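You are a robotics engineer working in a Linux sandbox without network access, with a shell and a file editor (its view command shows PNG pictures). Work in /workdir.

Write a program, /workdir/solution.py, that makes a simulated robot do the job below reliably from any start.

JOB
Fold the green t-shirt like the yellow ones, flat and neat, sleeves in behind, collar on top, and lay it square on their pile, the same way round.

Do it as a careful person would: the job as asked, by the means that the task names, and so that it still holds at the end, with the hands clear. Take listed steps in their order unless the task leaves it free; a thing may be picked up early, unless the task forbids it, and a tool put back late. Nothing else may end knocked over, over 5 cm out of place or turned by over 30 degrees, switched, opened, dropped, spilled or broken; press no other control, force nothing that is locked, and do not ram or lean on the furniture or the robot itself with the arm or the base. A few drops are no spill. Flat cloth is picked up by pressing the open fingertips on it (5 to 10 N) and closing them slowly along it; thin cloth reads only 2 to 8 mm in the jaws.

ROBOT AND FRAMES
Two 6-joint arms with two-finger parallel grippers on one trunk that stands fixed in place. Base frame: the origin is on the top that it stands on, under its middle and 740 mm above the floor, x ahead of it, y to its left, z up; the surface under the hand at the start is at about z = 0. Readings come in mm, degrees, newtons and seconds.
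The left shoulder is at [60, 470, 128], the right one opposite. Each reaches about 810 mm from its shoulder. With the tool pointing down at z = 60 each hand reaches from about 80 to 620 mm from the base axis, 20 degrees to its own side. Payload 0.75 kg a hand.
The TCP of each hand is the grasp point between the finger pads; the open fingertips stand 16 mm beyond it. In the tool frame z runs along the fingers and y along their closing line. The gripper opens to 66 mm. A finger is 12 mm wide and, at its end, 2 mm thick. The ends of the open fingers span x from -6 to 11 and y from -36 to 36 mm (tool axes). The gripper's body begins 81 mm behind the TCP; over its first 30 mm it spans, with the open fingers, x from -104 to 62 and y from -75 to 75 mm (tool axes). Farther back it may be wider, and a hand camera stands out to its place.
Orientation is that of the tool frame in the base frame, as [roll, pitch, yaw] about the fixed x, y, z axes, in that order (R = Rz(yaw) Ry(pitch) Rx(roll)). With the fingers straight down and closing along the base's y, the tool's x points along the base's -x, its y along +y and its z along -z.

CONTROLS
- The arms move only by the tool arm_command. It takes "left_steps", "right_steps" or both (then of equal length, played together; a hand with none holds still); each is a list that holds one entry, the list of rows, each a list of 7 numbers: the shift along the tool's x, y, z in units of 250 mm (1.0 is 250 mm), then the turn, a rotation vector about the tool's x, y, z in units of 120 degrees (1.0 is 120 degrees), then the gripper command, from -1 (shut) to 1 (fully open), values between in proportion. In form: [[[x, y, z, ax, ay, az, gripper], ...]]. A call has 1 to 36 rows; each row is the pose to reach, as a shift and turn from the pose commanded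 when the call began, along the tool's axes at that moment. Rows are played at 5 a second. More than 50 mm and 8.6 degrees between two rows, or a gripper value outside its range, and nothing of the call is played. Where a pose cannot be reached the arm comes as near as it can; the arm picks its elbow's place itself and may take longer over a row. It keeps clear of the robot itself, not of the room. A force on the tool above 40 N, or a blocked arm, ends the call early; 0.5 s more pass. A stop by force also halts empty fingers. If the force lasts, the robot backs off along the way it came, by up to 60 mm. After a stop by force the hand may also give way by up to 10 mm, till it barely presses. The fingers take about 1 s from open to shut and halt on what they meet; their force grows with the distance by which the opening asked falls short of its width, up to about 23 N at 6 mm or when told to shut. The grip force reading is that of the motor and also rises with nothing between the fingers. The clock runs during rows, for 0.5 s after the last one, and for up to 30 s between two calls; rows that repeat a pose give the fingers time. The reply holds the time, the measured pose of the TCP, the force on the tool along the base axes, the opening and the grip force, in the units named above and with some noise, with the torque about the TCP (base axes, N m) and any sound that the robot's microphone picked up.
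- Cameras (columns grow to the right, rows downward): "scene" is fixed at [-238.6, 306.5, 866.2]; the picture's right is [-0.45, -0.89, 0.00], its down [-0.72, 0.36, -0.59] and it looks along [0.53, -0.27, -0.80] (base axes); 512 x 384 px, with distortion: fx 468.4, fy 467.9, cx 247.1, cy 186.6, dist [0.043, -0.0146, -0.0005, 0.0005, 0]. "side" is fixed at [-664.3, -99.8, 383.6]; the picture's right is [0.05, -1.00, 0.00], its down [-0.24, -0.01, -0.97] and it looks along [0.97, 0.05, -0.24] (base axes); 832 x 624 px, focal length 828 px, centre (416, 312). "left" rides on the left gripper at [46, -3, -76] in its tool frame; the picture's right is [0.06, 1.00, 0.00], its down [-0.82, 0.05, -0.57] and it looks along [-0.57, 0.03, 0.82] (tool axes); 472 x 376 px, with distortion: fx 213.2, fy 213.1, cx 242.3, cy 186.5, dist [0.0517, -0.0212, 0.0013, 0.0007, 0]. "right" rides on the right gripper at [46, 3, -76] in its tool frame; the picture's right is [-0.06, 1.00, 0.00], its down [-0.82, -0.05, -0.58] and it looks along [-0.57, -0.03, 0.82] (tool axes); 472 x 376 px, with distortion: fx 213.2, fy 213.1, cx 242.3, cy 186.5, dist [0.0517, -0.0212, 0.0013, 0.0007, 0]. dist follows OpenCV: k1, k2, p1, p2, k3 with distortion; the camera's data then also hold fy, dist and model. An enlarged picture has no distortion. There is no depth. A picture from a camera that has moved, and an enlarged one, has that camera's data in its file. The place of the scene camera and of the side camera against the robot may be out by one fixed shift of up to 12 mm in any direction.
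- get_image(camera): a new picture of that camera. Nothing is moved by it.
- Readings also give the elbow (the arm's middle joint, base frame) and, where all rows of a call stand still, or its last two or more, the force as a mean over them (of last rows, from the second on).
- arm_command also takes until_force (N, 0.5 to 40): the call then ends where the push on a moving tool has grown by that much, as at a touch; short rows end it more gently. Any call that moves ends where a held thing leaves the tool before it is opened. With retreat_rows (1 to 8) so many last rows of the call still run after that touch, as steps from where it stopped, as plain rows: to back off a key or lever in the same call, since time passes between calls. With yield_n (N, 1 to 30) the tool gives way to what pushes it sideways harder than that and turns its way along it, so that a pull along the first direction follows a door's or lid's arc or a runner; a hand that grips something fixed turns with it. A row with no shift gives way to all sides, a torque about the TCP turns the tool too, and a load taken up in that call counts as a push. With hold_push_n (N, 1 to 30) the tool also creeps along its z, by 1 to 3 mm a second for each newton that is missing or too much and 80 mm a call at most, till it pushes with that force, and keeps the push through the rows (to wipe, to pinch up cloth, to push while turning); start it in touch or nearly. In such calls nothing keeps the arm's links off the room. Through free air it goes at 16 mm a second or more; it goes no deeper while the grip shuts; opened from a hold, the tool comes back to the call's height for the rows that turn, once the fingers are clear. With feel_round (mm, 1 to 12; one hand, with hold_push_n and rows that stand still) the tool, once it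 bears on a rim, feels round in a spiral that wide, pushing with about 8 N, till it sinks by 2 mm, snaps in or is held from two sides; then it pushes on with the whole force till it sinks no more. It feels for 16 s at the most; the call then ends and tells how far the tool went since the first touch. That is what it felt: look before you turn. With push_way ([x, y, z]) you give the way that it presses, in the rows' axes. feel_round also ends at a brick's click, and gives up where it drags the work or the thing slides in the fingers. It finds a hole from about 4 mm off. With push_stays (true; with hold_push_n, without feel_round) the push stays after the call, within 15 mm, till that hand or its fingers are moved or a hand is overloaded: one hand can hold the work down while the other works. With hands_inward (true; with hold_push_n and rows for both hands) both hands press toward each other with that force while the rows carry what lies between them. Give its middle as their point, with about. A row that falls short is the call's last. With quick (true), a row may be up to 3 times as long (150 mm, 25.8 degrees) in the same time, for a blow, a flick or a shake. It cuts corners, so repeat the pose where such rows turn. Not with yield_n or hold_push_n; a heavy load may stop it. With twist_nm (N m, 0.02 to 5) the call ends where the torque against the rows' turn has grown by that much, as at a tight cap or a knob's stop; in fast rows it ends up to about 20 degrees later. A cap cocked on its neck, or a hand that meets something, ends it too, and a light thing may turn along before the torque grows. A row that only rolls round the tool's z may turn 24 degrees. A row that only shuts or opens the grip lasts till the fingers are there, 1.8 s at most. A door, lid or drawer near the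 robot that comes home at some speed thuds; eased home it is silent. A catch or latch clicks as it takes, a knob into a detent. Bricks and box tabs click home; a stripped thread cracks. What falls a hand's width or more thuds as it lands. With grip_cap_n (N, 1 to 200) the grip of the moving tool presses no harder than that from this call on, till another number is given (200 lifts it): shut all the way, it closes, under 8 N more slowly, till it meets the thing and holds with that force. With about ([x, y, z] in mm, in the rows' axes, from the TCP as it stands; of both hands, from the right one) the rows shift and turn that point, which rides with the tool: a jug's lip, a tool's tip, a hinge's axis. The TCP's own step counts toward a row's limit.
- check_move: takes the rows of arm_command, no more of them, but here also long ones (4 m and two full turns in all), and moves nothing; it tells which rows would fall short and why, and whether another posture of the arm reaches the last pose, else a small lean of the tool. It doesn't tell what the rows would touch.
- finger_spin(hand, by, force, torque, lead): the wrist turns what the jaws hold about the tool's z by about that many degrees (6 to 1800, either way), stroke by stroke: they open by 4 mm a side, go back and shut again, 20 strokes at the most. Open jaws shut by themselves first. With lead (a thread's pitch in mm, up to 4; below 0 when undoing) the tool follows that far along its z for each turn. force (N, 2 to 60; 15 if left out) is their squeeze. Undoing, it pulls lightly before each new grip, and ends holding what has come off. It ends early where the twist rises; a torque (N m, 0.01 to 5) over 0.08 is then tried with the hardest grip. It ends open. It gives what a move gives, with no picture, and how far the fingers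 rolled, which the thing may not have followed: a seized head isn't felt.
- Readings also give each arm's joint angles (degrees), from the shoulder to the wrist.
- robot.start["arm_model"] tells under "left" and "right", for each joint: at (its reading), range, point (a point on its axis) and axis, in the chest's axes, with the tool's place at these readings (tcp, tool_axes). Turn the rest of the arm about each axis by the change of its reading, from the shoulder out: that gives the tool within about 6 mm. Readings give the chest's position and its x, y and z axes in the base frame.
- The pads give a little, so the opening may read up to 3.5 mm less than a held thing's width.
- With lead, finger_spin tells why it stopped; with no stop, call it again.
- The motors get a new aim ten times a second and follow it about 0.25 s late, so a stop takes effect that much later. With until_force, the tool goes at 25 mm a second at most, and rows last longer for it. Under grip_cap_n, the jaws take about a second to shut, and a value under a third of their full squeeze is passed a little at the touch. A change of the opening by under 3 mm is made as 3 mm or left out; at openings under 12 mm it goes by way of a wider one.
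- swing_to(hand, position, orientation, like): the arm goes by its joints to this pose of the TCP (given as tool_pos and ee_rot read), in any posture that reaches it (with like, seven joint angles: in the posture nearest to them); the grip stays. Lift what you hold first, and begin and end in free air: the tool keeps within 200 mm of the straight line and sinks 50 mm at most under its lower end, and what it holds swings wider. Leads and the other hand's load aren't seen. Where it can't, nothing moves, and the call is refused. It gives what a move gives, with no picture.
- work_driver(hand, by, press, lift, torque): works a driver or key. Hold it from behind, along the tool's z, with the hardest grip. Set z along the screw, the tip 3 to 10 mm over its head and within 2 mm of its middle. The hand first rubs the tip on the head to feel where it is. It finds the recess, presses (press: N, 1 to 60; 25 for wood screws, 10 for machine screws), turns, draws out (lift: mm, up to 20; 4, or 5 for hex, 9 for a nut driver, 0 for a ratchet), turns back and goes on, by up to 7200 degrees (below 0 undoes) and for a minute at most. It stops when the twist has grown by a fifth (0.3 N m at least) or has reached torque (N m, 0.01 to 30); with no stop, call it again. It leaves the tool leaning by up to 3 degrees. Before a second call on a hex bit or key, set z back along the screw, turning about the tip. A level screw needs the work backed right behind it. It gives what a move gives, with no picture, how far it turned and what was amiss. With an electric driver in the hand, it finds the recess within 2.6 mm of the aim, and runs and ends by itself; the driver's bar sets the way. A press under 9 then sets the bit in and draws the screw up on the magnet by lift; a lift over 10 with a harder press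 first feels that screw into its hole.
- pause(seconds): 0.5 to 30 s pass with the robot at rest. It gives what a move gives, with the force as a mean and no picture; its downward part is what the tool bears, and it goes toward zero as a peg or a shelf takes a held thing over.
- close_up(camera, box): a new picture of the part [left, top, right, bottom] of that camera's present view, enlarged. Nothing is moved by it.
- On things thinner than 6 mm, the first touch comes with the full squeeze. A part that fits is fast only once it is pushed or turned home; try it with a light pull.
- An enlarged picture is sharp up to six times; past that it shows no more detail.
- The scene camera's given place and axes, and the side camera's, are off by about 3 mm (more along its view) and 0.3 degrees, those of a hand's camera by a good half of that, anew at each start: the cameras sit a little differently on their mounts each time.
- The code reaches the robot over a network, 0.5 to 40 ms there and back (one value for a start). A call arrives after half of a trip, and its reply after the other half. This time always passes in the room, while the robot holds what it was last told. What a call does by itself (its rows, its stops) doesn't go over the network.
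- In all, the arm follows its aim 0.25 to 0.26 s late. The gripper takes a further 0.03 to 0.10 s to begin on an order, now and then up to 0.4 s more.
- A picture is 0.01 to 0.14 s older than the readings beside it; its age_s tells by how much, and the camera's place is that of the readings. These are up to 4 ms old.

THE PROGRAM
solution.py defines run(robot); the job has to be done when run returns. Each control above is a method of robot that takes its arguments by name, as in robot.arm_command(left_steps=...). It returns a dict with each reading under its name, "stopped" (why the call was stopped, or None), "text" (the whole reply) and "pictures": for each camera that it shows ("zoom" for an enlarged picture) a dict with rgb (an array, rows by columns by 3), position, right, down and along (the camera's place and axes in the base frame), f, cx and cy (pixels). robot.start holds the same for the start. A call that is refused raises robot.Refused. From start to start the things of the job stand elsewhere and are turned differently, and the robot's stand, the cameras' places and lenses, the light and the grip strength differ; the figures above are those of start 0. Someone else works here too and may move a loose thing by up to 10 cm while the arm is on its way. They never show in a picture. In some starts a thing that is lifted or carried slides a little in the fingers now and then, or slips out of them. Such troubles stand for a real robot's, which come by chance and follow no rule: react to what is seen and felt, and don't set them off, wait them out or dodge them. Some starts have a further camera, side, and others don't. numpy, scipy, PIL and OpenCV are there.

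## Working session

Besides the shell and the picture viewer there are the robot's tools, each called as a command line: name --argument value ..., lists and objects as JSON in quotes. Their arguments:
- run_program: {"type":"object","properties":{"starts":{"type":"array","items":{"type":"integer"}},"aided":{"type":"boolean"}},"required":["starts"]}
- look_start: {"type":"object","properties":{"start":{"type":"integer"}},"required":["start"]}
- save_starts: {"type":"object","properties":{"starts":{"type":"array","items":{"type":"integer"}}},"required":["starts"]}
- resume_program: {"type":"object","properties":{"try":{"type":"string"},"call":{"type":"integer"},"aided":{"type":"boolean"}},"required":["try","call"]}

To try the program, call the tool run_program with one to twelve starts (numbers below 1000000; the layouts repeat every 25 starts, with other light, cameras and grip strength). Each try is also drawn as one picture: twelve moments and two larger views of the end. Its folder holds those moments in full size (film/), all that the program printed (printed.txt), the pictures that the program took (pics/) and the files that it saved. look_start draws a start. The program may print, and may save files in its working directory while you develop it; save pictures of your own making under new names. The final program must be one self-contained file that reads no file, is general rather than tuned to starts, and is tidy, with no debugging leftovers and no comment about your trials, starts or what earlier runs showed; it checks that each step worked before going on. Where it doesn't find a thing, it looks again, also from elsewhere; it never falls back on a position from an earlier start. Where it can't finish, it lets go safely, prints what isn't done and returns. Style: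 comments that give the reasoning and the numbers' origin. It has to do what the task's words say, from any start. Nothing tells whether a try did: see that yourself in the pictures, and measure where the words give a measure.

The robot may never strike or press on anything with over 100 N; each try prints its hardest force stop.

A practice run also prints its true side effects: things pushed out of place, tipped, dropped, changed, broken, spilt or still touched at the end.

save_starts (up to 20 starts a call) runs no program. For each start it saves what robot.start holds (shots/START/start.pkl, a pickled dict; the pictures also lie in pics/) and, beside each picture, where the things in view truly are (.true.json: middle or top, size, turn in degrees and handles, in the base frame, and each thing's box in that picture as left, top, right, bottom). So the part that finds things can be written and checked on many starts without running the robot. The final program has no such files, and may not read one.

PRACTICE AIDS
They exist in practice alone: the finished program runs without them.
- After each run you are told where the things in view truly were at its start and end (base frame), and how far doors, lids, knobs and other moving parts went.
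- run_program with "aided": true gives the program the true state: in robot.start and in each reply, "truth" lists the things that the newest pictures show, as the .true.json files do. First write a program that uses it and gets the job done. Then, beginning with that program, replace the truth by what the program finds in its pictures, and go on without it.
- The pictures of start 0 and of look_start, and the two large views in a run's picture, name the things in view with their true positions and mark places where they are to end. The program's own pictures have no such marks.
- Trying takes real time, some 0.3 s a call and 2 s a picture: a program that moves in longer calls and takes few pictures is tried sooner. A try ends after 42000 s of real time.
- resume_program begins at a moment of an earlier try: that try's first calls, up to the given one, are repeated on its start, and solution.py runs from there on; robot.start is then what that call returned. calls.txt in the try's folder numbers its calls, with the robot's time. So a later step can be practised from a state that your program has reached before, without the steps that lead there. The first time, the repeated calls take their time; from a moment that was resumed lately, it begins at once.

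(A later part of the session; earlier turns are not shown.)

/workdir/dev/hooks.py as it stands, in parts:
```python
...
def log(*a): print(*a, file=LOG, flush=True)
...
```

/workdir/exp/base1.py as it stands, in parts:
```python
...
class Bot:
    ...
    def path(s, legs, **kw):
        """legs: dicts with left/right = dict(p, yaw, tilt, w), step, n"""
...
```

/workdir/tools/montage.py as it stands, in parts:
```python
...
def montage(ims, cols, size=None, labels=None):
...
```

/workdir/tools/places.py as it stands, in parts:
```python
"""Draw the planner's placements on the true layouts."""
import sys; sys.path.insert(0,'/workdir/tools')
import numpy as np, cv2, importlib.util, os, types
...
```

```bash
cd /workdir; ls runs/009_start109; grep -v 'poses_for\|landing' runs/009_start109/log.txt | cut -c1-220
```

```text
calls.txt
d001_get_bearings.pkl
d002_survey.pkl
d004_pinch.pkl
d008_survey.pkl
d010_pinch.pkl
d014_pinch.pkl
d018_survey.pkl
d019_classify.pkl
d021_pinch.pkl
d026_survey.pkl
d027_inspect_flat.pkl
d029_pinch.pkl
d034_survey.pkl
d035_inspect_flat.pkl
d037_pinch.pkl
d040_survey.pkl
d041_fold_near_side.pkl
d043_pinch.pkl
d050_stack.pkl
d051_survey.pkl
film
film.png
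log.txt
pics
printed.txt
s003_nip.jpg
s005_trail.jpg
s006_trail.jpg
s007_release.jpg
s009_nip.jpg
s011_trail.jpg
s012_trail.jpg
s013_nip.jpg
s015_carry.jpg
s016_lay_taut.jpg
s017_release.jpg
s020_nip.jpg
s022_carry.jpg
s023_lay_flat.jpg
s024_turn_over.jpg
s025_release.jpg
s028_nip.jpg
s030_carry.jpg
s031_lay_flat.jpg
s032_turn_over.jpg
s033_release.jpg
s036_nip.jpg
s038_turn_over.jpg
s039_release.jpg
s042_nip.jpg
s044_stack.jpg
s045_carry.jpg
s046_stack.jpg
s047_stack.jpg
s048_stack.jpg
s049_release.jpg
s052_end.jpg
solution.py
state025_take_far_corners.pkl
state082_lay_taut.pkl
state082_take_one_side.pkl
state105_lay_flat.pkl
state105_spread.pkl
state117_inspect_flat.pkl
state135_lay_flat.pkl
state147_inspect_flat.pkl
state156_fold_near_side.pkl
state178_stack.pkl
VARIANT 34 17 [True]
> get_bearings () t=0 real=0
  #1 t=2.2 rows 8 real 4 l [378. 172. 204.] w 65.9 g 0.1 Fz -5 r [ 378. -172.  206.] w 65.9 g 0.1 Fz -4 
  #4 t=4.0 rows 6 real 3 l [330. 135. 165.] w 65.9 g 0.0 Fz 0 r [ 333. -137.  164.] w 65.9 g 0.2 Fz 0 
  #7 t=6.8 rows 11 real 5 l [193. 210. 288.] w 65.9 g 0.1 Fz -5 r [ 192. -208.  285.] w 65.9 g 0.0 Fz -5 
  #10 t=9.6 rows 11 real 5 l [191. 217. 298.] w 65.9 g 0.2 Fz -3 r [ 189. -216.  297.] w 65.9 g 0.1 Fz -4 
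  #13 t=12.4 rows 11 real 5 l [347. 301. 305.] w 65.9 g 0.1 Fz -4 r [ 348. -301.  307.] w 65.9 g 0.0 Fz -5 
  #16 t=14.4 rows 7 real 4 l [339. 231. 316.] w 65.9 g 0.0 Fz -4 r [ 340. -231.  316.] w 65.9 g 0.1 Fz -4 
  #19 t=16.6 rows 8 real 5 l [378. 299. 345.] w 65.9 g 0.1 Fz -7 r [ 378. -299.  348.] w 65.9 g 0.1 Fz -8 
  #22 t=18.0 rows 4 real 4 l [383. 243. 358.] w 65.9 g 0.1 Fz 6 r [ 384. -242.  358.] w 65.9 g 0.0 Fz 6 
> take_far_corners () t=18 real=147
  > survey () t=18 real=147
    #26 t=38.2 rows 4 real 39 l [385. 298. 344.] w 65.9 g 0.1 Fz -1 r [ 380. -301.  347.] w 65.9 g 0.0 Fz -5 
    #30 t=39.7 rows 4 real 4 l [390. 242. 351.] w 65.9 g 0.1 Fz 6 r [ 384. -244.  358.] w 65.9 g 0.2 Fz 4 
  < survey area 29662
  > pinch ({left:fn},66.0) t=40 real=197
    #33 t=42.8 rows 8 real 9 l [162. 202. 163.] w 65.9 g 0.0 Fz 4 
    > nip ({left:P([160. 198.  18.],y-70,l0)},6.0) t=43 real=208
      #35 t=44.8 rows 4 real 27 l [164. 196.  50.] w 65.9 g 0.1 Fz 3 
      #36 t=45.9 rows 3 real 99 l [162. 194.  32.] w 65.9 g 0.1 Fz 5 
      #37 t=48.2 rows 3 real 220 l [161. 194.  29.] w 8.2 g 32.8 Fz 5 
      #38 t=49.3 rows 3 real 92 l [159. 199.  54.] w 8.2 g 32.0 Fz -4 
      SNAP 3 nip corners [[171, 151, 8], [158, 215, 2], [234, 211, 1], [39, 210, 1]] neck [147, 267, 2] open 0.21 top 72.0
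  > trail () t=49 real=654
    #41 t=55.0 rows 22 real 276 l [261. -27. 544.] w 8.2 g 31.7 Fz 5 
    SNAP 5 trail corners [[322, -54, 543], [341, -74, 474], [365, 17, 402], [283, -111, 259]] neck [303, -108, 349] open 0.11 top 596.0
    > hang () t=55 real=938
    < hang 178.4
    #45 t=60.3 rows 23 real 263 l [271. 233.  32.] w 8.2 g 31.8 Fz -0 
    SNAP 6 trail corners [[294, 167, 30], [295, 139, 44], [309, 69, 7], [202, 70, 1]] neck [210, 98, 34] open 0.23 top 77.0
  < trail (178.4,[270. -10.],90)
  #48 t=61.1 rows 1 real 52 l [269. 241.  53.] w 8.2 g 31.7 Fz -4 
  > release (left) t=61 real=1265
    #49 t=62.6 rows 3 real 72 l [272. 242.  93.] w 33.9 g 0.0 Fz -4 
    SNAP 7 release corners [[297, 177, 29], [297, 145, 38], [308, 80, 6], [199, 81, 1]] neck [207, 107, 29] open 0.25 top 71.0
  > survey () t=63 real=1342
    #52 t=64.7 rows 7 real 48 l [383. 295. 339.] w 65.5 g 0.1 Fz -7 r [ 380. -300.  348.] w 65.9 g 0.1 Fz 2 
    #56 t=66.1 rows 4 real 4 l [389. 239. 350.] w 65.5 g 0.0 Fz 6 r [ 384. -243.  355.] w 65.9 g 0.1 Fz 6 
  < survey area 32462
  > pinch ({left:fn}) t=66 real=1400
    #59 t=69.3 rows 9 real 8 l [206.  78. 139.] w 65.5 g 0.0 Fz -1 
    > nip ({left:P([202.  75.   0.],y-82,l0)},6.0) t=69 real=1410
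      #61 t=71.3 rows 4 real 14 l [203.  72.  30.] w 34.3 g 0.1 Fz 3 
      #62 t=72.4 rows 3 real 42 l [203.  71.  17.] w 34.3 g 0.1 Fz 18 
      #63 t=74.3 rows 3 real 78 l [198.  70.  17.] w 2.7 g 24.0 Fz 11 
      #64 t=75.5 rows 3 real 47 l [198.  78.  31.] w 2.7 g 24.7 Fz -4 
      SNAP 9 nip corners [[297, 177, 29], [297, 145, 38], [308, 80, 6], [200, 81, 10]] neck [207, 109, 34] open 0.24 top 72.0
  > trail () t=76 real=1596
    #67 t=80.8 rows 21 real 148 l [260. -25. 543.] w 2.7 g 24.3 Fz -5 
    SNAP 11 trail corners [[235, 7, 202], [232, -38, 54], [286, 20, 65], [284, -31, 536]] neck [301, 25, 292] open 0.12 top 552.0
    > hang () t=81 real=1749
    < hang 468.4
    #71 t=84.7 rows 16 real 75 l [276. 227. 320.] w 2.3 g 24.5 Fz 4 
    SNAP 12 trail corners [[238, 160, 3], [229, -39, 2], [279, 40, 1], [283, 217, 292]] neck [289, 228, 68] open 0.25 top 316.0
  < trail (468.4,[270. -10.],90)
  > pinch ({right:fn}) t=85 real=1833
    #75 t=87.3 rows 9 real 58 r [238. -26. 140.] w 65.9 g 0.0 Fz -2 
    > nip ({right:P([235. -25.   0.],y88,l0)},6.0) t=87 real=1892
      #77 t=88.9 rows 4 real 35 r [239. -28.  30.] w 34.3 g 0.1 Fz 4 
      #78 t=90.7 rows 3 real 47 r [238. -27.  18.] w 33.1 g 0.1 Fz 15 
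      #79 t=97.0 rows 3 real 299 r [235. -26.  18.] w 3.9 g 5.2 Fz 9 
      #80 t=98.2 rows 3 real 38 r [231. -34.  26.] w 3.5 g 3.8 Fz -4 
      SNAP 13 nip corners [[239, 160, 3], [230, -47, 6], [278, 40, 1], [283, 219, 290]] neck [287, 228, 67] open 0.24 top 314.0
> take_one_side () t=98 real=2316
  > lay_taut () t=98 real=2316
    > carry ({left:P([-65. 218. 385.],y-28,l0),right:P([ 178. -203.  385.],y97,l1)}) t=98 real=2317
      #83 t=103.2 rows 16 real 136 l [-68. 209. 393.] w 2.3 g 23.5 Fz -9 r [ 176. -193.  388.] w 3.5 g 3.1 Fz -5 
      SNAP 15 carry corners [[39, -15, 199], [177, -207, 367], [93, -75, 76], [-49, 226, 376]] neck [-18, 139, 159] open 0.18 top 390.0
    #86 t=107.2 rows 17 real 117 l [273. 407.  33.] w 2.3 g 24.5 Fz 3 r [513. -22.  26.] w 2.3 g 33.8 Fz 2 
    SNAP 16 lay_taut corners [[240, 104, 11], [510, -24, 1], [212, -19, 1], [277, 419, 12]] neck [140, 223, 7] open 0.64 top 38.0
  < lay_taut Lie([390. 200.],30.0)
HELD 3 16 1 18
  > release (left) t=107 real=2583
    #90 t=109.3 rows 3 real 85 l [268. 411.  62.] w 33.5 g 0.1 Fz -4 
    SNAP 17 release corners [[246, 100, 11], [512, -24, 1], [212, -20, 1], [283, 412, 8]] neck [144, 222, 5] open 0.64 top 51.0
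  > survey () t=109 real=2673
    #93 t=112.4 rows 12 real 119 l [384. 299. 339.] w 65.9 g 0.1 Fz -6 
    #96 t=113.8 rows 4 real 44 l [388. 241. 352.] w 65.9 g 0.1 Fz 6 
  < survey area 92556
  > classify (Lie([390. 200.],30.0),area 92556) t=114 real=2843
  < classify (224.3,266.2)
NEAR left (array([168., 262.]), 163.23336993239698) [[-175.0, -15.0], [-7.0, -256.0], [-264.0, -102.0], [13.0, 237.0]]
NEAR right (array([223., -17.]), -105.2551187030578) [[-175.0, -15.0], [-7.0, -256.0], [-264.0, -102.0], [13.0, 237.0]]
  > pinch ({left:fn}) t=114 real=2843
    #98 t=116.9 rows 10 real 106 l [225. -18. 137.] w 65.9 g 0.1 Fz -4 
    > nip ({left:P([219. -19.   0.],y-107,l0)},6.0) t=117 real=2952
      #100 t=118.7 rows 4 real 60 l [222. -22.  28.] w 33.5 g 0.1 Fz 2 
      #101 t=119.8 rows 3 real 43 l [220. -22.  15.] w 33.5 g 0.1 Fz 14 
      #102 t=126.2 rows 3 real 271 l [219. -23.  15.] w 5.5 g 4.5 Fz 9 
      #103 t=127.8 rows 3 real 62 l [214. -17.  24.] w 3.1 g 33.4 Fz -4 
      SNAP 20 nip corners [[246, 97, 12], [513, -25, 0], [213, -18, 10], [283, 412, 8]] neck [146, 220, 7] open 0.63 top 51.0
> spread () t=128 real=3392
  > lay_flat () t=128 real=3392
    > carry ({left:P([ 17. 138. 479.],y-149,l0),right:P([ 122. -187.  479.],y40,l0)}) t=128 real=3393
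      #106 t=133.4 rows 19 real 161 l [ 15. 135. 488.] w 3.1 g 32.8 Fz -11 r [ 117. -183.  482.] w 2.3 g 32.8 Fz 4 
      SNAP 22 carry corners [[105, 2, 259], [105, -177, 464], [13, 135, 474], [67, 25, 43]] neck [47, 162, 242] open 0.14 top 489.0
    #109 t=136.7 rows 13 real 83 l [297. 222. 250.] w 3.1 g 33.3 Fz 3 r [396. -93. 243.] w 2.3 g 33.0 Fz -6 
    SNAP 23 lay_flat corners [[376, 41, 4], [381, -93, 226], [290, 223, 233], [99, 14, 8]] neck [263, 215, 14] open 0.38 top 248.0
    > turn_over (Lie([ 480. -122.],125.0),-1,[[  0. -83.]
 [400. -90.]],((0.1,0.9),(-0.6,0.6)),0) t=137 real=3647
      #112 t=141.1 rows 18 real 173 l [249. 126.  31.] w 3.1 g 32.8 Fz 2 r [504. -92.  20.] w 2.3 g 32.9 Fz 7 
      SNAP 24 turn_over corners [[374, 42, 1], [487, -94, 1], [244, 127, 14], [115, 11, 12]] neck [266, 225, 2] open 0.52 top 34.0
      > release (left,right) t=141 real=3826
        #115 t=143.2 rows 3 real 105 l [244. 131.  54.] w 33.9 g 0.0 Fz -4 r [504. -96.  43.] w 34.3 g 0.0 Fz 1 
        SNAP 25 release corners [[373, 43, 2], [479, -86, 14], [244, 125, 11], [115, 11, 12]] neck [266, 225, 2] open 0.53 top 36.0
  < lay_flat Lie([ 480. -122.],125.0)
  > inspect_flat (Lie([ 480. -122.],125.0)) t=143 real=3937
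    > survey () t=143 real=3937
      #118 t=146.2 rows 12 real 18 l [382. 294. 340.] w 65.5 g 0.1 Fz -6 r [ 384. -294.  335.] w 65.5 g 0.1 Fz 5 
      #122 t=147.6 rows 4 real 5 l [388. 240. 353.] w 65.5 g 0.0 Fz 5 r [ 385. -243.  357.] w 65.5 g 0.0 Fz 7 
    < survey area 73856
    #125 t=150.2 rows 7 real 8 l [238. 206. 150.] w 65.5 g 0.0 Fz 3 
  < inspect_flat (Lie([538. -31.],141.5),abs50/90/max [21. 59. 77.])
FLAT [[175.0, 45.0], [12.0, 79.0], [327.0, 61.0], [357.0, 230.0]] [372. -31.]
  > pinch ({left:fn,right:fn}) t=150 real=3975
    #127 t=153.7 rows 12 real 12 l [135.   5. 136.] w 65.5 g 0.0 Fz -2 r [491. -71. 140.] w 65.5 g 0.0 Fz -4 
    > nip ({left:P([129.   6.   0.],y-132,l0),right:P([490. -72.   0.],y90,l0)},6.0) t=154 real=3991
      #130 t=155.9 rows 4 real 20 l [130.   2.  28.] w 34.3 g 0.1 Fz 3 r [492. -74.  30.] w 34.3 g 0.0 Fz 3 
      #131 t=157.0 rows 3 real 64 l [128.   2.  15.] w 34.3 g 0.0 Fz 16 r [491. -74.  18.] w 34.3 g 1.2 Fz 15 
      #132 t=163.4 rows 3 real 352 l [128.   1.  15.] w 3.1 g 31.9 Fz 8 r [490. -73.  18.] w 5.9 g 4.9 Fz 10 
      #133 t=165.0 rows 3 real 83 l [126.   9.  26.] w 3.1 g 32.0 Fz -4 r [490. -76.  48.] w 2.7 g 33.3 Fz -2 
      SNAP 28 nip corners [[370, 41, 2], [483, -83, 30], [246, 119, 12], [122, 10, 12]] neck [266, 224, 2] open 0.5 top 60.0
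  > lay_flat () t=165 real=4516
    > carry ({left:P([ 17. 138. 479.],y-160,l0),right:P([ 122. -187.  479.],y47,l0)}) t=165 real=4517
      #136 t=170.1 rows 18 real 264 l [ 12. 133. 488.] w 3.1 g 31.9 Fz 7 r [ 116. -182.  483.] w 2.7 g 33.1 Fz 6 
      SNAP 30 carry corners [[118, -85, 250], [109, -176, 466], [154, -107, 191], [8, 134, 474]] neck [68, 95, 248] open 0.21 top 496.0
    #139 t=173.5 rows 13 real 156 l [299. 225. 247.] w 3.1 g 31.3 Fz 3 r [400. -98. 243.] w 2.7 g 32.5 Fz -6 
    SNAP 31 lay_flat corners [[381, 4, 10], [389, -97, 225], [374, -46, 1], [290, 226, 231]] neck [325, 179, 11] open 0.19 top 252.0
    > turn_over (Lie([ 480. -122.],125.0),-1,[[  0. -83.]
 [400. -90.]],((0.1,0.9),(-0.6,0.6)),0) t=174 real=4947
      #142 t=177.9 rows 18 real 168 l [246. 128.  31.] w 3.1 g 31.4 Fz 3 r [508. -94.  24.] w 2.7 g 33.2 Fz 3 
      SNAP 32 turn_over corners [[390, 2, 11], [496, -94, 6], [383, -48, 1], [239, 130, 15]] neck [329, 184, 2] open 0.32 top 57.0
      > release (left,right) t=178 real=5120
        #145 t=180.2 rows 3 real 87 l [243. 131.  55.] w 33.9 g 0.0 Fz -4 r [505. -97.  43.] w 33.9 g 0.0 Fz 0 
        SNAP 33 release corners [[390, 2, 12], [496, -84, 25], [383, -48, 1], [238, 139, 8]] neck [329, 184, 2] open 0.33 top 56.0
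  < lay_flat Lie([ 480. -122.],125.0)
  > inspect_flat (Lie([ 480. -122.],125.0)) t=180 real=5212
    > survey () t=180 real=5212
      #148 t=183.4 rows 13 real 71 l [384. 296. 341.] w 65.9 g 0.0 Fz -7 r [ 385. -294.  336.] w 65.9 g 0.0 Fz 6 
      #152 t=184.8 rows 4 real 4 l [389. 241. 350.] w 65.9 g 0.1 Fz 7 r [ 384. -242.  356.] w 65.9 g 0.0 Fz 6 
    < survey area 48369
    #155 t=187.7 rows 9 real 9 l [394. 241. 148.] w 65.9 g 0.0 Fz 0 
  < inspect_flat (Lie([657. -37.],133.8),abs50/90/max [ 25.  64. 129.])
FLAT [[213.0, 165.0], [1.0, 85.0], [182.0, 205.0], [417.0, 180.0]] [387.  83.]
< spread Lie([657. -37.],133.8)
> fold_near_side (Lie([657. -37.],133.8)) t=188 real=5303
  > pinch ({left:fn,right:fn}) t=188 real=5303
    #157 t=190.7 rows 8 real 9 l [246. 128. 134.] w 65.9 g 0.2 Fz -2 r [ 558. -124.  142.] w 65.9 g 0.0 Fz -3 
    > nip ({left:P([249. 129.   0.],y11,l0),right:P([578. -90.   0.],y64,l30)},6.0) t=191 real=5316
      #160 t=192.9 rows 4 real 20 l [251. 126.  32.] w 33.9 g 0.0 Fz 3 r [ 577. -101.   32.] w 33.5 g 0.1 Fz 3 
      #161 t=194.1 rows 3 real 41 l [250. 126.  16.] w 33.9 g 0.2 Fz 7 r [ 580. -100.   24.] w 33.5 g 0.3 Fz 11 
      #162 t=200.4 rows 3 real 239 l [250. 126.  16.] w 3.1 g 33.2 Fz 10 r [576. -98.  24.] w 5.9 g 4.3 Fz 7 
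      #163 t=202.0 rows 3 real 54 l [247. 133.  33.] w 3.1 g 32.8 Fz -5 r [ 571. -103.   28.] w 3.5 g 32.8 Fz -4 
      SNAP 36 nip corners [[390, 2, 11], [580, -84, 14], [383, -48, 1], [234, 136, 20]] neck [329, 184, 2] open 0.34 top 56.0
  > turn_over (Lie([657. -37.],133.8),1,[[  0.  83.]
 [400.  90.]],((0.6,0.6),(0,0.8),(-0.6,0.6)),0) t=202 real=5676
    #166 t=206.0 rows 16 real 178 l [455. 238.  32.] w 3.1 g 33.6 Fz 2 r [616. -74.  24.] w 3.5 g 32.8 Fz 3 
    SNAP 38 turn_over corners [[403, -1, 12], [631, -57, 21], [388, -50, 1], [442, 239, 17]] neck [338, 183, 2] open 0.39 top 49.0
    > release (left,right) t=206 real=5862
      #169 t=207.6 rows 3 real 114 l [452. 242.  51.] w 34.3 g 0.1 Fz -4 r [611. -76.  26.] w 33.5 g 0.0 Fz -3 
      SNAP 39 release corners [[402, -1, 12], [624, -68, 2], [388, -50, 1], [452, 262, 32]] neck [338, 183, 2] open 0.39 top 51.0
  > survey () t=208 real=5986
    #172 t=211.7 rows 17 real 120 l [390. 293. 330.] w 65.9 g 0.0 Fz -3 r [ 385. -295.  334.] w 63.6 g 0.0 Fz 2 
    #176 t=213.2 rows 4 real 7 l [389. 241. 351.] w 65.9 g 0.1 Fz 6 r [ 385. -242.  354.] w 63.6 g 0.1 Fz 6 
  < survey area 55356
< fold_near_side Lie([613. -80.],135.5)
> stack (Lie([613. -80.],135.5)) t=213 real=6121
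  > find_pile () t=213 real=6121
    #179 t=215.7 rows 7 real 10 r [ 124. -300.  314.] w 63.6 g 0.1 Fz 4 
    #181 t=217.0 rows 4 real 6 r [ 161. -215.  314.] w 63.6 g 0.1 Fz -4 
    #184 t=219.5 rows 7 real 10 r [ 377. -298.  344.] w 63.6 g 0.1 Fz -7 
  > pinch ({left:fn,right:fn}) t=220 real=6152
    #185 t=223.1 rows 12 real 14 l [454. 261. 139.] w 65.9 g 0.1 Fz 1 r [288. 106. 134.] w 63.6 g 0.0 Fz -4 
    > nip ({left:P([423. 232.   0.],y-105,l0),right:P([315. 142.   0.],y60,l20)},6.0) t=223 real=6171
      #188 t=225.9 rows 7 real 36 l [426. 229.  32.] w 33.5 g 0.1 Fz 3 r [316. 133.  25.] w 34.3 g 0.0 Fz 3 
      #189 t=227.0 rows 3 real 62 l [426. 229.  18.] w 33.1 g 0.1 Fz 13 r [318. 136.  19.] w 34.3 g 0.2 Fz 9 
      #190 t=233.3 rows 3 real 289 l [426. 229.  18.] w 4.3 g 4.5 Fz 8 r [321. 135.  20.] w 6.2 g 4.9 Fz 10 
      #191 t=235.0 rows 3 real 93 l [419. 234.  33.] w 2.7 g 32.6 Fz -5 r [317. 130.  21.] w 2.3 g 33.1 Fz 1 
      SNAP 42 nip corners [[397, 6, 12], [637, -61, 1], [387, -47, 1], [442, 283, 30]] neck [326, 172, 10] open 0.39 top 50.0
  #194 t=236.9 rows 6 real 127 l [499. 154. 232.] w 2.7 g 33.0 Fz -4 r [393.  63. 208.] w 2.0 g 33.2 Fz -3 
  SNAP 44 stack corners [[405, 22, 53], [637, -61, 1], [385, -28, 14], [557, 192, 159]] neck [393, 102, 204] open 0.26 top 232.0
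  > carry ({left:P([ 285. -176.  475.],y-65,l30),right:P([ 274. -316.  475.],y100,l10)}) t=237 real=6792
    #197 t=241.1 rows 17 real 237 l [ 268. -172.  466.] w 2.7 g 33.2 Fz -7 r [ 274. -316.  484.] w 2.0 g 32.7 Fz 9 
    SNAP 45 carry corners [[263, -162, 116], [308, -267, 39], [319, -285, 267], [275, -172, 373]] neck [257, -285, 467] open 0.12 top 485.0
  #200 t=242.9 rows 5 real 136 l [ 177. -173.  406.] w 2.7 g 33.3 Fz 8 r [ 179. -306.  442.] w 2.0 g 32.8 Fz 6 
  SNAP 46 stack corners [[167, -157, 50], [293, -300, 15], [231, -304, 223], [179, -169, 305]] neck [162, -279, 420] open 0.16 top 435.0
  #203 t=245.4 rows 9 real 138 l [  39. -155.  257.] w 2.7 g 32.7 Fz -4 r [  34. -300.  264.] w 2.0 g 33.1 Fz 4 
  SNAP 47 stack corners [[174, -142, 24], [284, -307, 15], [114, -311, 58], [44, -111, 162]] neck [17, -268, 244] open 0.41 top 264.0
  #206 t=248.5 rows 12 real 221 l [ 242. -171.   74.] w 2.7 g 33.2 Fz 3 r [ 243. -316.   84.] w 2.0 g 33.0 Fz 2 
  SNAP 48 stack corners [[174, -142, 24], [284, -306, 13], [123, -330, 47], [187, -114, 48]] neck [222, -287, 76] open 0.35 top 99.0
  > release (left,right) t=248 real=7553
    #209 t=250.1 rows 3 real 131 l [ 243. -171.  103.] w 33.5 g 0.0 Fz -3 r [ 239. -317.  113.] w 33.9 g 0.0 Fz -4 
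    SNAP 49 release corners [[174, -142, 24], [284, -306, 13], [122, -329, 46], [186, -113, 47]] neck [224, -290, 64] open 0.35 top 94.0
> survey () t=250 real=7691
  #212 t=253.3 rows 13 real 240 l [390. 292. 333.] w 65.9 g 0.1 Fz -5 r [ 376. -298.  342.] w 65.9 g 0.1 Fz -6 
  #216 t=254.8 rows 4 real 82 l [390. 240. 352.] w 65.9 g 0.0 Fz 5 r [ 383. -244.  359.] w 65.9 g 0.0 Fz 5 
< survey area 52200
SNAP 52 end corners [[174, -142, 24], [284, -306, 13], [122, -330, 46], [186, -113, 47]] neck [224, -290, 64] open 0.35 top 94.0
PILE {'top': np.float64(37.0), 'heading': -4.635459899902344, 'middle': array([ 162., -237.]), 'length': np.float64(216.48264106025317), 'width': np.float64(179.17318300863232)} {'name': 'folded yellow t-shirt', 'centre'
END 254.8 8059.565598249435 {'name': 'green t-shirt', 'centre': [161.0, -238.0, 48.0], 'corners': [[75.0, -363.0, 31.0], [291.0, -313.0, 18.0], [224.0, -115.0, 10.0], [99.0, -94.0, 28.0]], 'top_z': 94.0, 'own_corners': [
```

```bash
cd /workdir; cat tools/montage.py; cat > tools/sheet.py <<'EOF'
"""sheet.py RUNDIR first last [cols]: the scene part of the snapshots, cropped and labelled."""
import sys,glob,cv2,numpy as np,os
sys.path.insert(0,'/workdir/tools')
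from montage import montage
d=sys.argv[1]; a,b=int(sys.argv[2]),int(sys.argv[3]); cols=int(sys.argv[4]) if len(sys.argv)>4 else 4
ims=[]
for f in sorted(glob.glob(d+'/s0*.jpg')):
    n=int(os.path.basename(f)[1:4])
    if a<=n<=b:
        im=cv2.imread(f)[:,:832].copy(); cv2.putText(im,os.path.basename(f)[1:-4],(8,30),0,1,(255,255,255),2); ims.append(im)
w=1900//cols; cv2.imwrite('/workdir/view/sheet.jpg',montage(ims,cols,(w,w*3//4)))
EOF
python3 tools/sheet.py runs/009_start109 9 33 4
```

```text
import cv2, numpy as np, sys
def montage(ims, cols, size=None, labels=None):
    if size is None: size=(ims[0].shape[1], ims[0].shape[0])
    out=[]
    for i,im in enumerate(ims):
        im=cv2.resize(im,size,interpolation=cv2.INTER_AREA if im.shape[1]>size[0] else cv2.INTER_CUBIC).copy()
        if im.ndim==2: im=cv2.cvtColor(im,cv2.COLOR_GRAY2BGR)
        if labels: cv2.putText(im,str(labels[i]),(4,16),0,0.5,(255,255,255),2);cv2.putText(im,str(labels[i]),(4,16),0,0.5,(0,0,255),1)
        out.append(im)
    while len(out)%cols: out.append(np.zeros_like(out[0]))
    return np.vstack([np.hstack(out[i:i+cols]) for i in range(0,len(out),cols)])
if __name__=='__main__':
    o,cols,w=sys.argv[1],int(sys.argv[2]),int(sys.argv[3])
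    fs=sys.argv[4:]
    ims=[cv2.imread(f) for f in fs]
    h=int(w*ims[0].shape[0]/ims[0].shape[1])
    cv2.imwrite(o,montage(ims,cols,(w,h),[f[-28:] for f in fs]))
```

View /workdir/view/sheet.jpg

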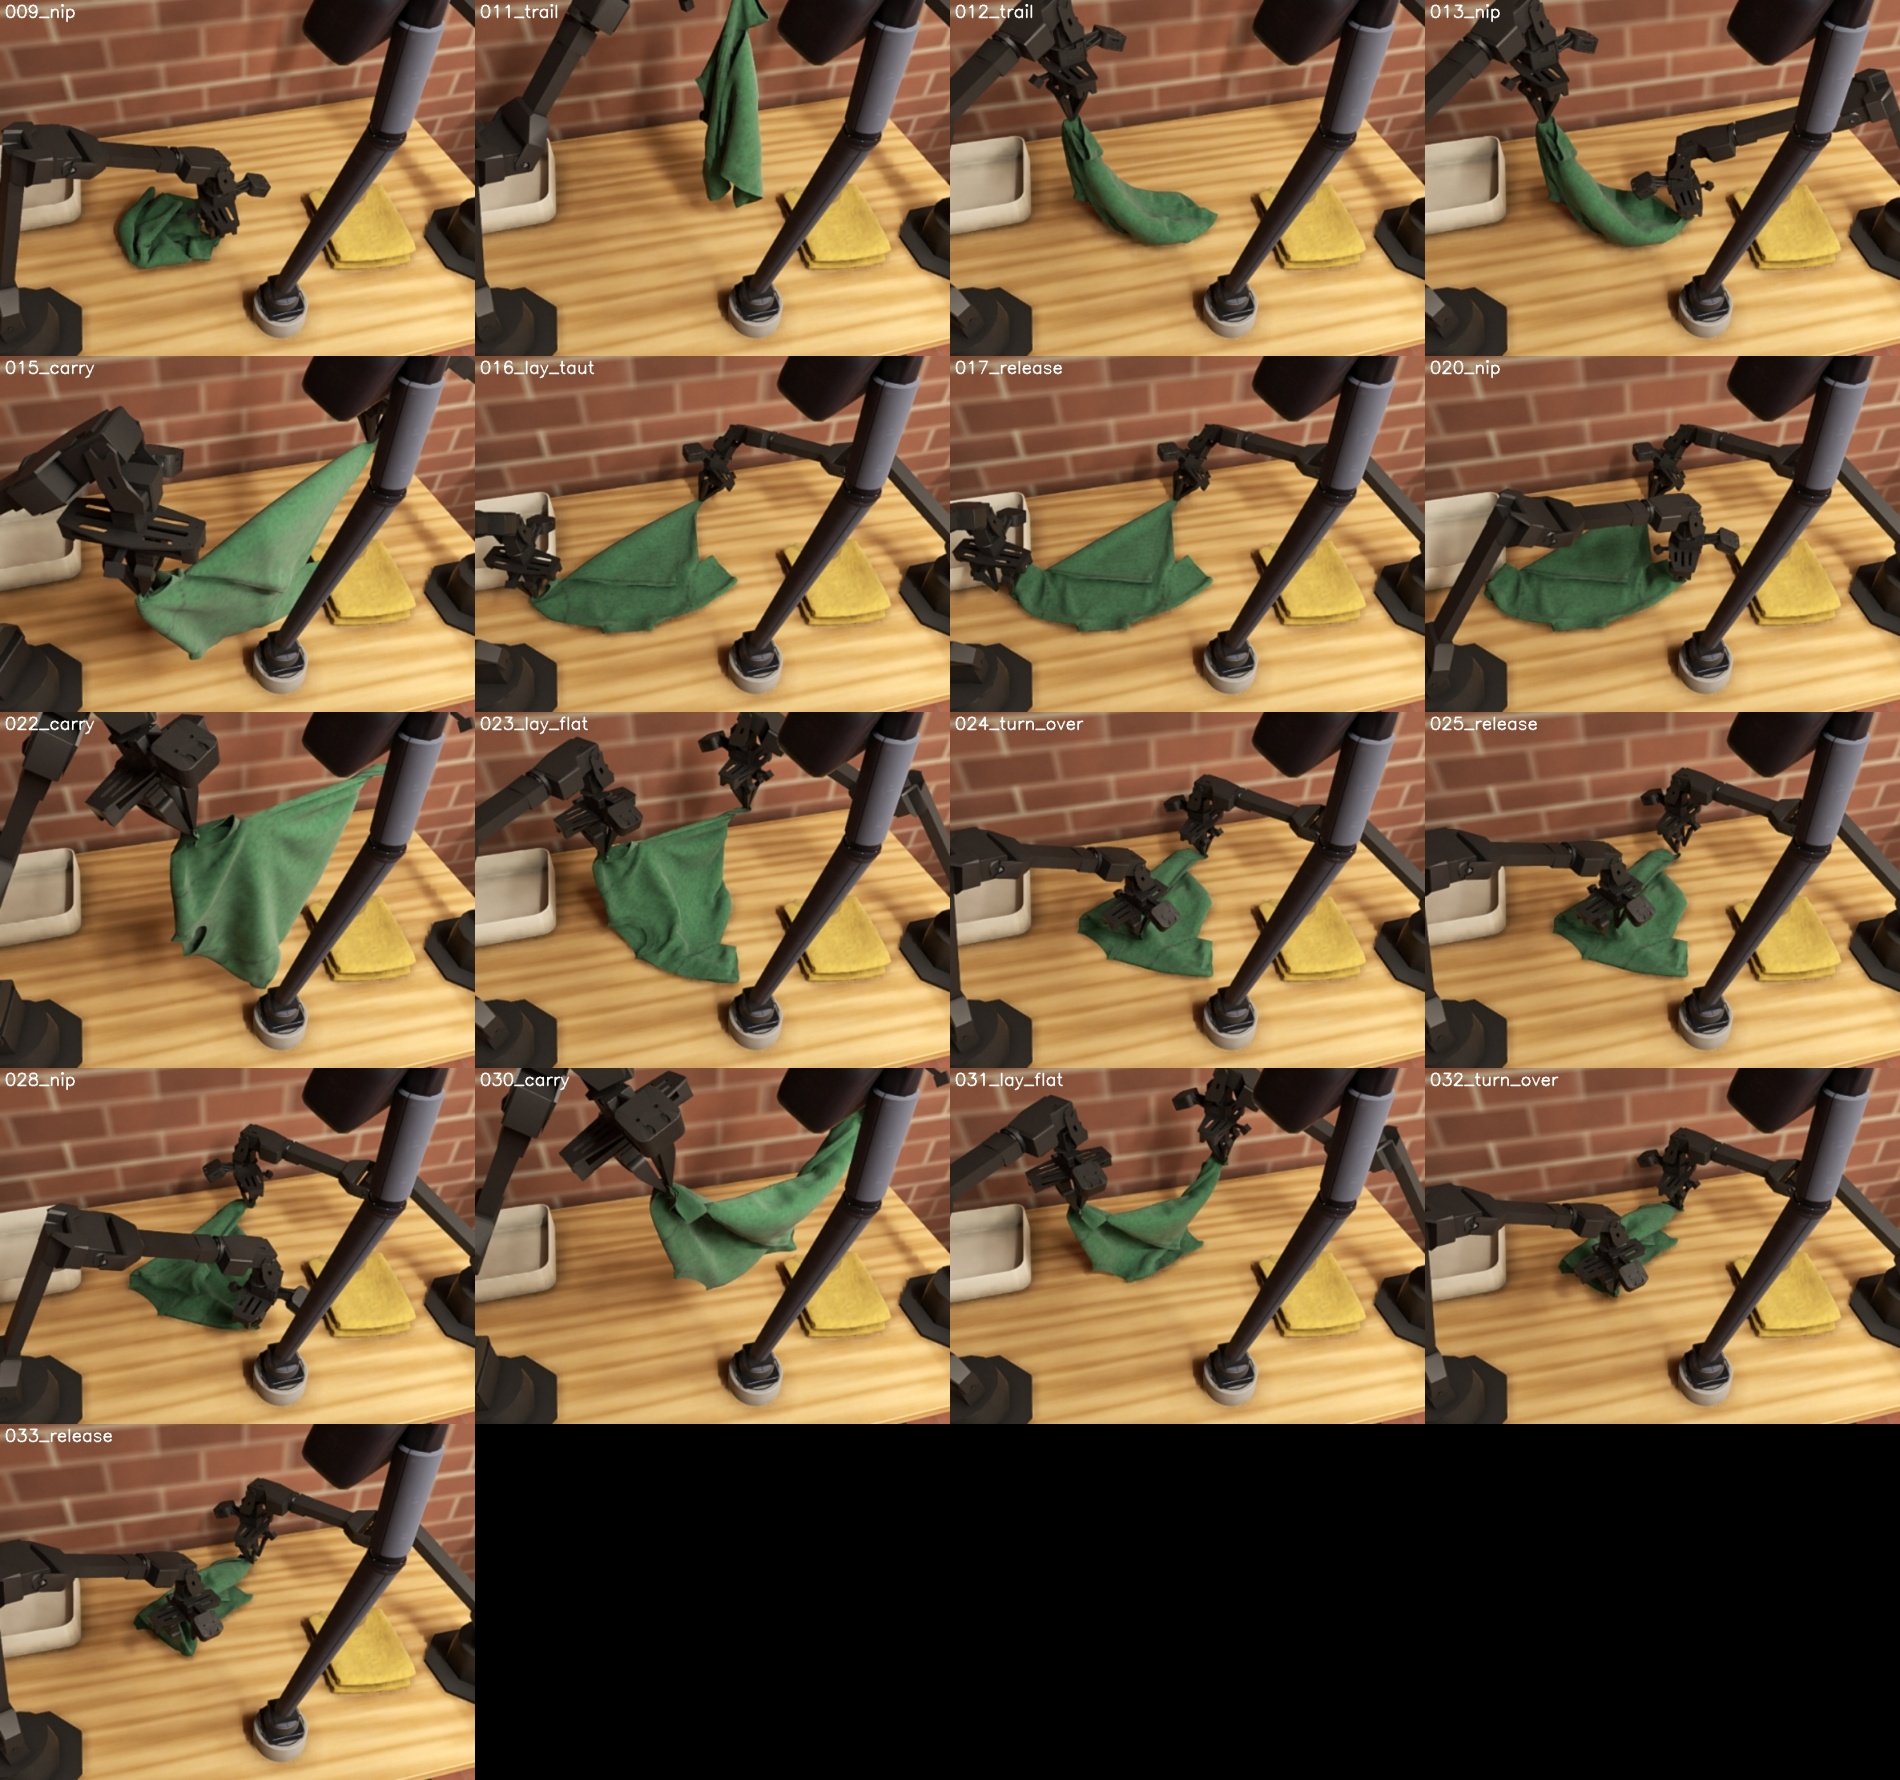

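```bash
cd /workdir; for s in 100 101 102 103 104 105 106 107 109 115 116 121; do echo "=== $s $(head -1 runs/009_start$s/log.txt)"; grep -h 'HELD\|FLAT\|SETBACK\|< hang\|< classify\|< inspect_flat\|TIME UP' runs/009_start$s/log.txt | tr -s ' ' | cut -c1-130; done
cat > tools/pick.py <<'EOF'
"""pick.py RUN stage tag [nth] [cols]: one snapshot from each start: the nth of that tag after entering that stage."""
import sys,glob,cv2,numpy as np,os,re
sys.path.insert(0,'/workdir/tools')
from montage import montage
run,stage,tags=sys.argv[1:4]; cols=int(sys.argv[4]) if len(sys.argv)>4 else 4; box=eval(sys.argv[5]) if len(sys.argv)>5 else (0,0,832,624); ims=[]
for d in sorted(glob.glob(f'/workdir/runs/{run}_start*')):
    txt=open(d+'/log.txt').read(); parts=txt.split('> '+stage+' ')[1:]
    for p in parts[:int(os.environ.get('N',1))]:
        for tag in tags.split(','):
            m=re.search(r'SNAP (\d+) '+tag,p)
            if m:
                im=cv2.imread(f'{d}/s{int(m.group(1)):03d}_{tag}.jpg')[box[1]:box[3],box[0]:box[2]].copy(); cv2.putText(im,d[-3:]+' '+m.group(1)+tag,(8,30),0,.9,(255,255,255),2); ims.append(im)
w=1900//cols; cv2.imwrite('/workdir/view/sheet.jpg',montage(ims,cols,(w,w*ims[0].shape[0]//ims[0].shape[1])))
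EOF
python3 tools/pick.py 009 lay_flat carry,lay_flat 6 '(100,20,740,560)'
```

```text
=== 100 VARIANT 40 17 [False]
 < hang 300.6
 < hang 442.8
HELD 3 10 2 17
 < classify (204.2,276.3)
 < inspect_flat (Lie([ 435. -309.],84.6),abs50/90/max [ 13. 94. 107.])
FLAT [[7.0, 13.0], [15.0, 131.0], [326.0, 212.0], [316.0, 108.0]] [249. 7.]
 SETBACK the shoulders of the shirt are not where they should be
 < hang 200.0
 < hang 421.0
 < hang 387.8
TIME UP
=== 101 VARIANT 28 6 [True]
 < hang 300.2
 < hang 480.9
 SETBACK a corner of the shirt is not where it should be
 < hang 300.7
 < hang 476.5
HELD 1 22 3 34
 < classify (112.5,217.5)
HELD 2 14 3 60
 < classify (212.5,312.5)
 SETBACK right hand holds no corner
=== 102 VARIANT 34 17 [False]
 < hang 296.6
 < hang 499.0
HELD 3 11 1 24
 < classify (197.4,238.7)
 < inspect_flat (Lie([601. 5.],155.4),abs50/90/max [ 20. 82. 100.])
FLAT [[124.0, 60.0], [35.0, 146.0], [327.0, 45.0], [376.0, 209.0]] [312. -42.]
 SETBACK the shoulders of the shirt are not where they should be
 < hang 200.0
 < hang 458.3
 SETBACK the cloth could not be pinched
TIME UP
=== 103 VARIANT 40 6 [True]
 < hang 200.0
 < hang 465.2
HELD 3 20 2 16
 < classify (126.2,104.7)
 SETBACK the right hand cannot reach [391. 234. 0.]
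 < hang 200.0
 < hang 499.0
HELD 2 23 0 26
 < classify (221.5,265.8)
TIME UP
=== 104 VARIANT 28 17 [False]
 < hang 187.4
 < hang 398.4
 < hang 398.4
 < hang 499.0
 SETBACK stopped in row 15 (right hand): the held thing left the tool; the commanded pose is now the measured one
 < hang 232.1
 < hang 446.5
TIME UP
=== 105 VARIANT 34 6 [False]
 < hang 191.9
 SETBACK the cloth could not be pinched
 < hang 200.0
 < hang 495.8
HELD 3 11 1 9
 < classify (240.7,262.8)
 < inspect_flat (Lie([ 410. -323.],88.2),abs50/90/max [ 15. 97. 100.])
FLAT [[99.0, 121.0], [80.0, -65.0], [384.0, 106.0], [316.0, 214.0]] [425. 55.]
 SETBACK a corner of the shirt is not where it should be
=== 106 VARIANT 40 17 [False]
 < hang 249.5
 < hang 451.6
HELD 3 11 2 23
 < classify (245.0,260.0)
 < inspect_flat (Lie([ 536. -292.],97.9),abs50/90/max [ 19. 92. 103.])
FLAT [[11.0, 36.0], [16.0, 125.0], [314.0, 226.0], [336.0, 108.0]] [270. -5.]
 SETBACK the shoulders of the shirt are not where they should be
 < hang 200.0
 < hang 414.9
 < hang 397.5
 SETBACK stopped in row 5 (left hand): the held thing left the tool; the commanded pose is now the measured one
=== 107 VARIANT 28 6 [False]
 < hang 193.8
 < hang 499.0
 SETBACK a corner of the shirt is not where it should be
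 < hang 224.9
 < hang 479.2
HELD 2 15 0 4
 < classify (227.5,272.5)
 < inspect_flat (Lie([ 439. -320.],87.5),abs50/90/max [14. 63. 68.])
FLAT [[45.0, -25.0], [68.0, 129.0], [320.0, 238.0], [347.0, 75.0]] [389. 20.]
TIME UP
=== 109 VARIANT 34 17 [True]
 < hang 178.4
 < hang 468.4
HELD 3 16 1 18
 < classify (224.3,266.2)
 < inspect_flat (Lie([538. -31.],141.5),abs50/90/max [21. 59. 77.])
FLAT [[175.0, 45.0], [12.0, 79.0], [327.0, 61.0], [357.0, 230.0]] [372. -31.]
 < inspect_flat (Lie([657. -37.],133.8),abs50/90/max [ 25. 64. 129.])
FLAT [[213.0, 165.0], [1.0, 85.0], [182.0, 205.0], [417.0, 180.0]] [387. 83.]
=== 115 VARIANT 40 6 [False]
 < hang 212.9
 < hang 474.6
HELD 3 8 1 16
 < classify (212.1,253.2)
 < inspect_flat (Lie([299. 124.],293.2),abs50/90/max [ 22. 103. 154.])
FLAT [[306.0, 75.0], [344.0, 73.0], [34.0, -16.0], [111.0, -146.0]] [-4. 62.]
 SETBACK a corner of the shirt is not where it should be
 < hang 182.4
 < hang 499.0
HELD 1 27 3 13
 < classify (244.4,166.0)
HELD 2 22 3 16
TIME UP
=== 116 VARIANT 28 17 [True]
 < hang 270.0
 < hang 467.4
HELD 3 10 1 31
 < classify (152.7,224.4)
 < inspect_flat (Lie([571. 19.],165.4),abs50/90/max [ 23. 86. 104.])
FLAT [[110.0, 54.0], [46.0, 125.0], [290.0, 50.0], [364.0, 211.0]] [305. -39.]
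 < inspect_flat (Lie([651. -86.],126.8),abs50/90/max [ 27. 105. 155.])
FLAT [[170.0, 164.0], [64.0, 147.0], [209.0, 161.0], [372.0, 223.0]] [339. 176.]
 SETBACK a hand fell short of its aim
 < hang 199.1
 SETBACK the cloth could not be pinched
=== 121 VARIANT 34 6 [False]
 < hang 241.5
 < hang 463.0
HELD 3 6 1 12
 < classify (230.8,258.5)
 < inspect_flat (Lie([ 473. -338.],91.6),abs50/90/max [ 10. 109. 111.])
FLAT [[108.0, 132.0], [109.0, 12.0], [404.0, 107.0], [346.0, 232.0]] [429. 55.]
 SETBACK a corner of the shirt is not where it should be
 < hang 206.6
 < hang 441.6
HELD 1 42 3 16
 < classify (218.8,183.4)
TIME UP
```

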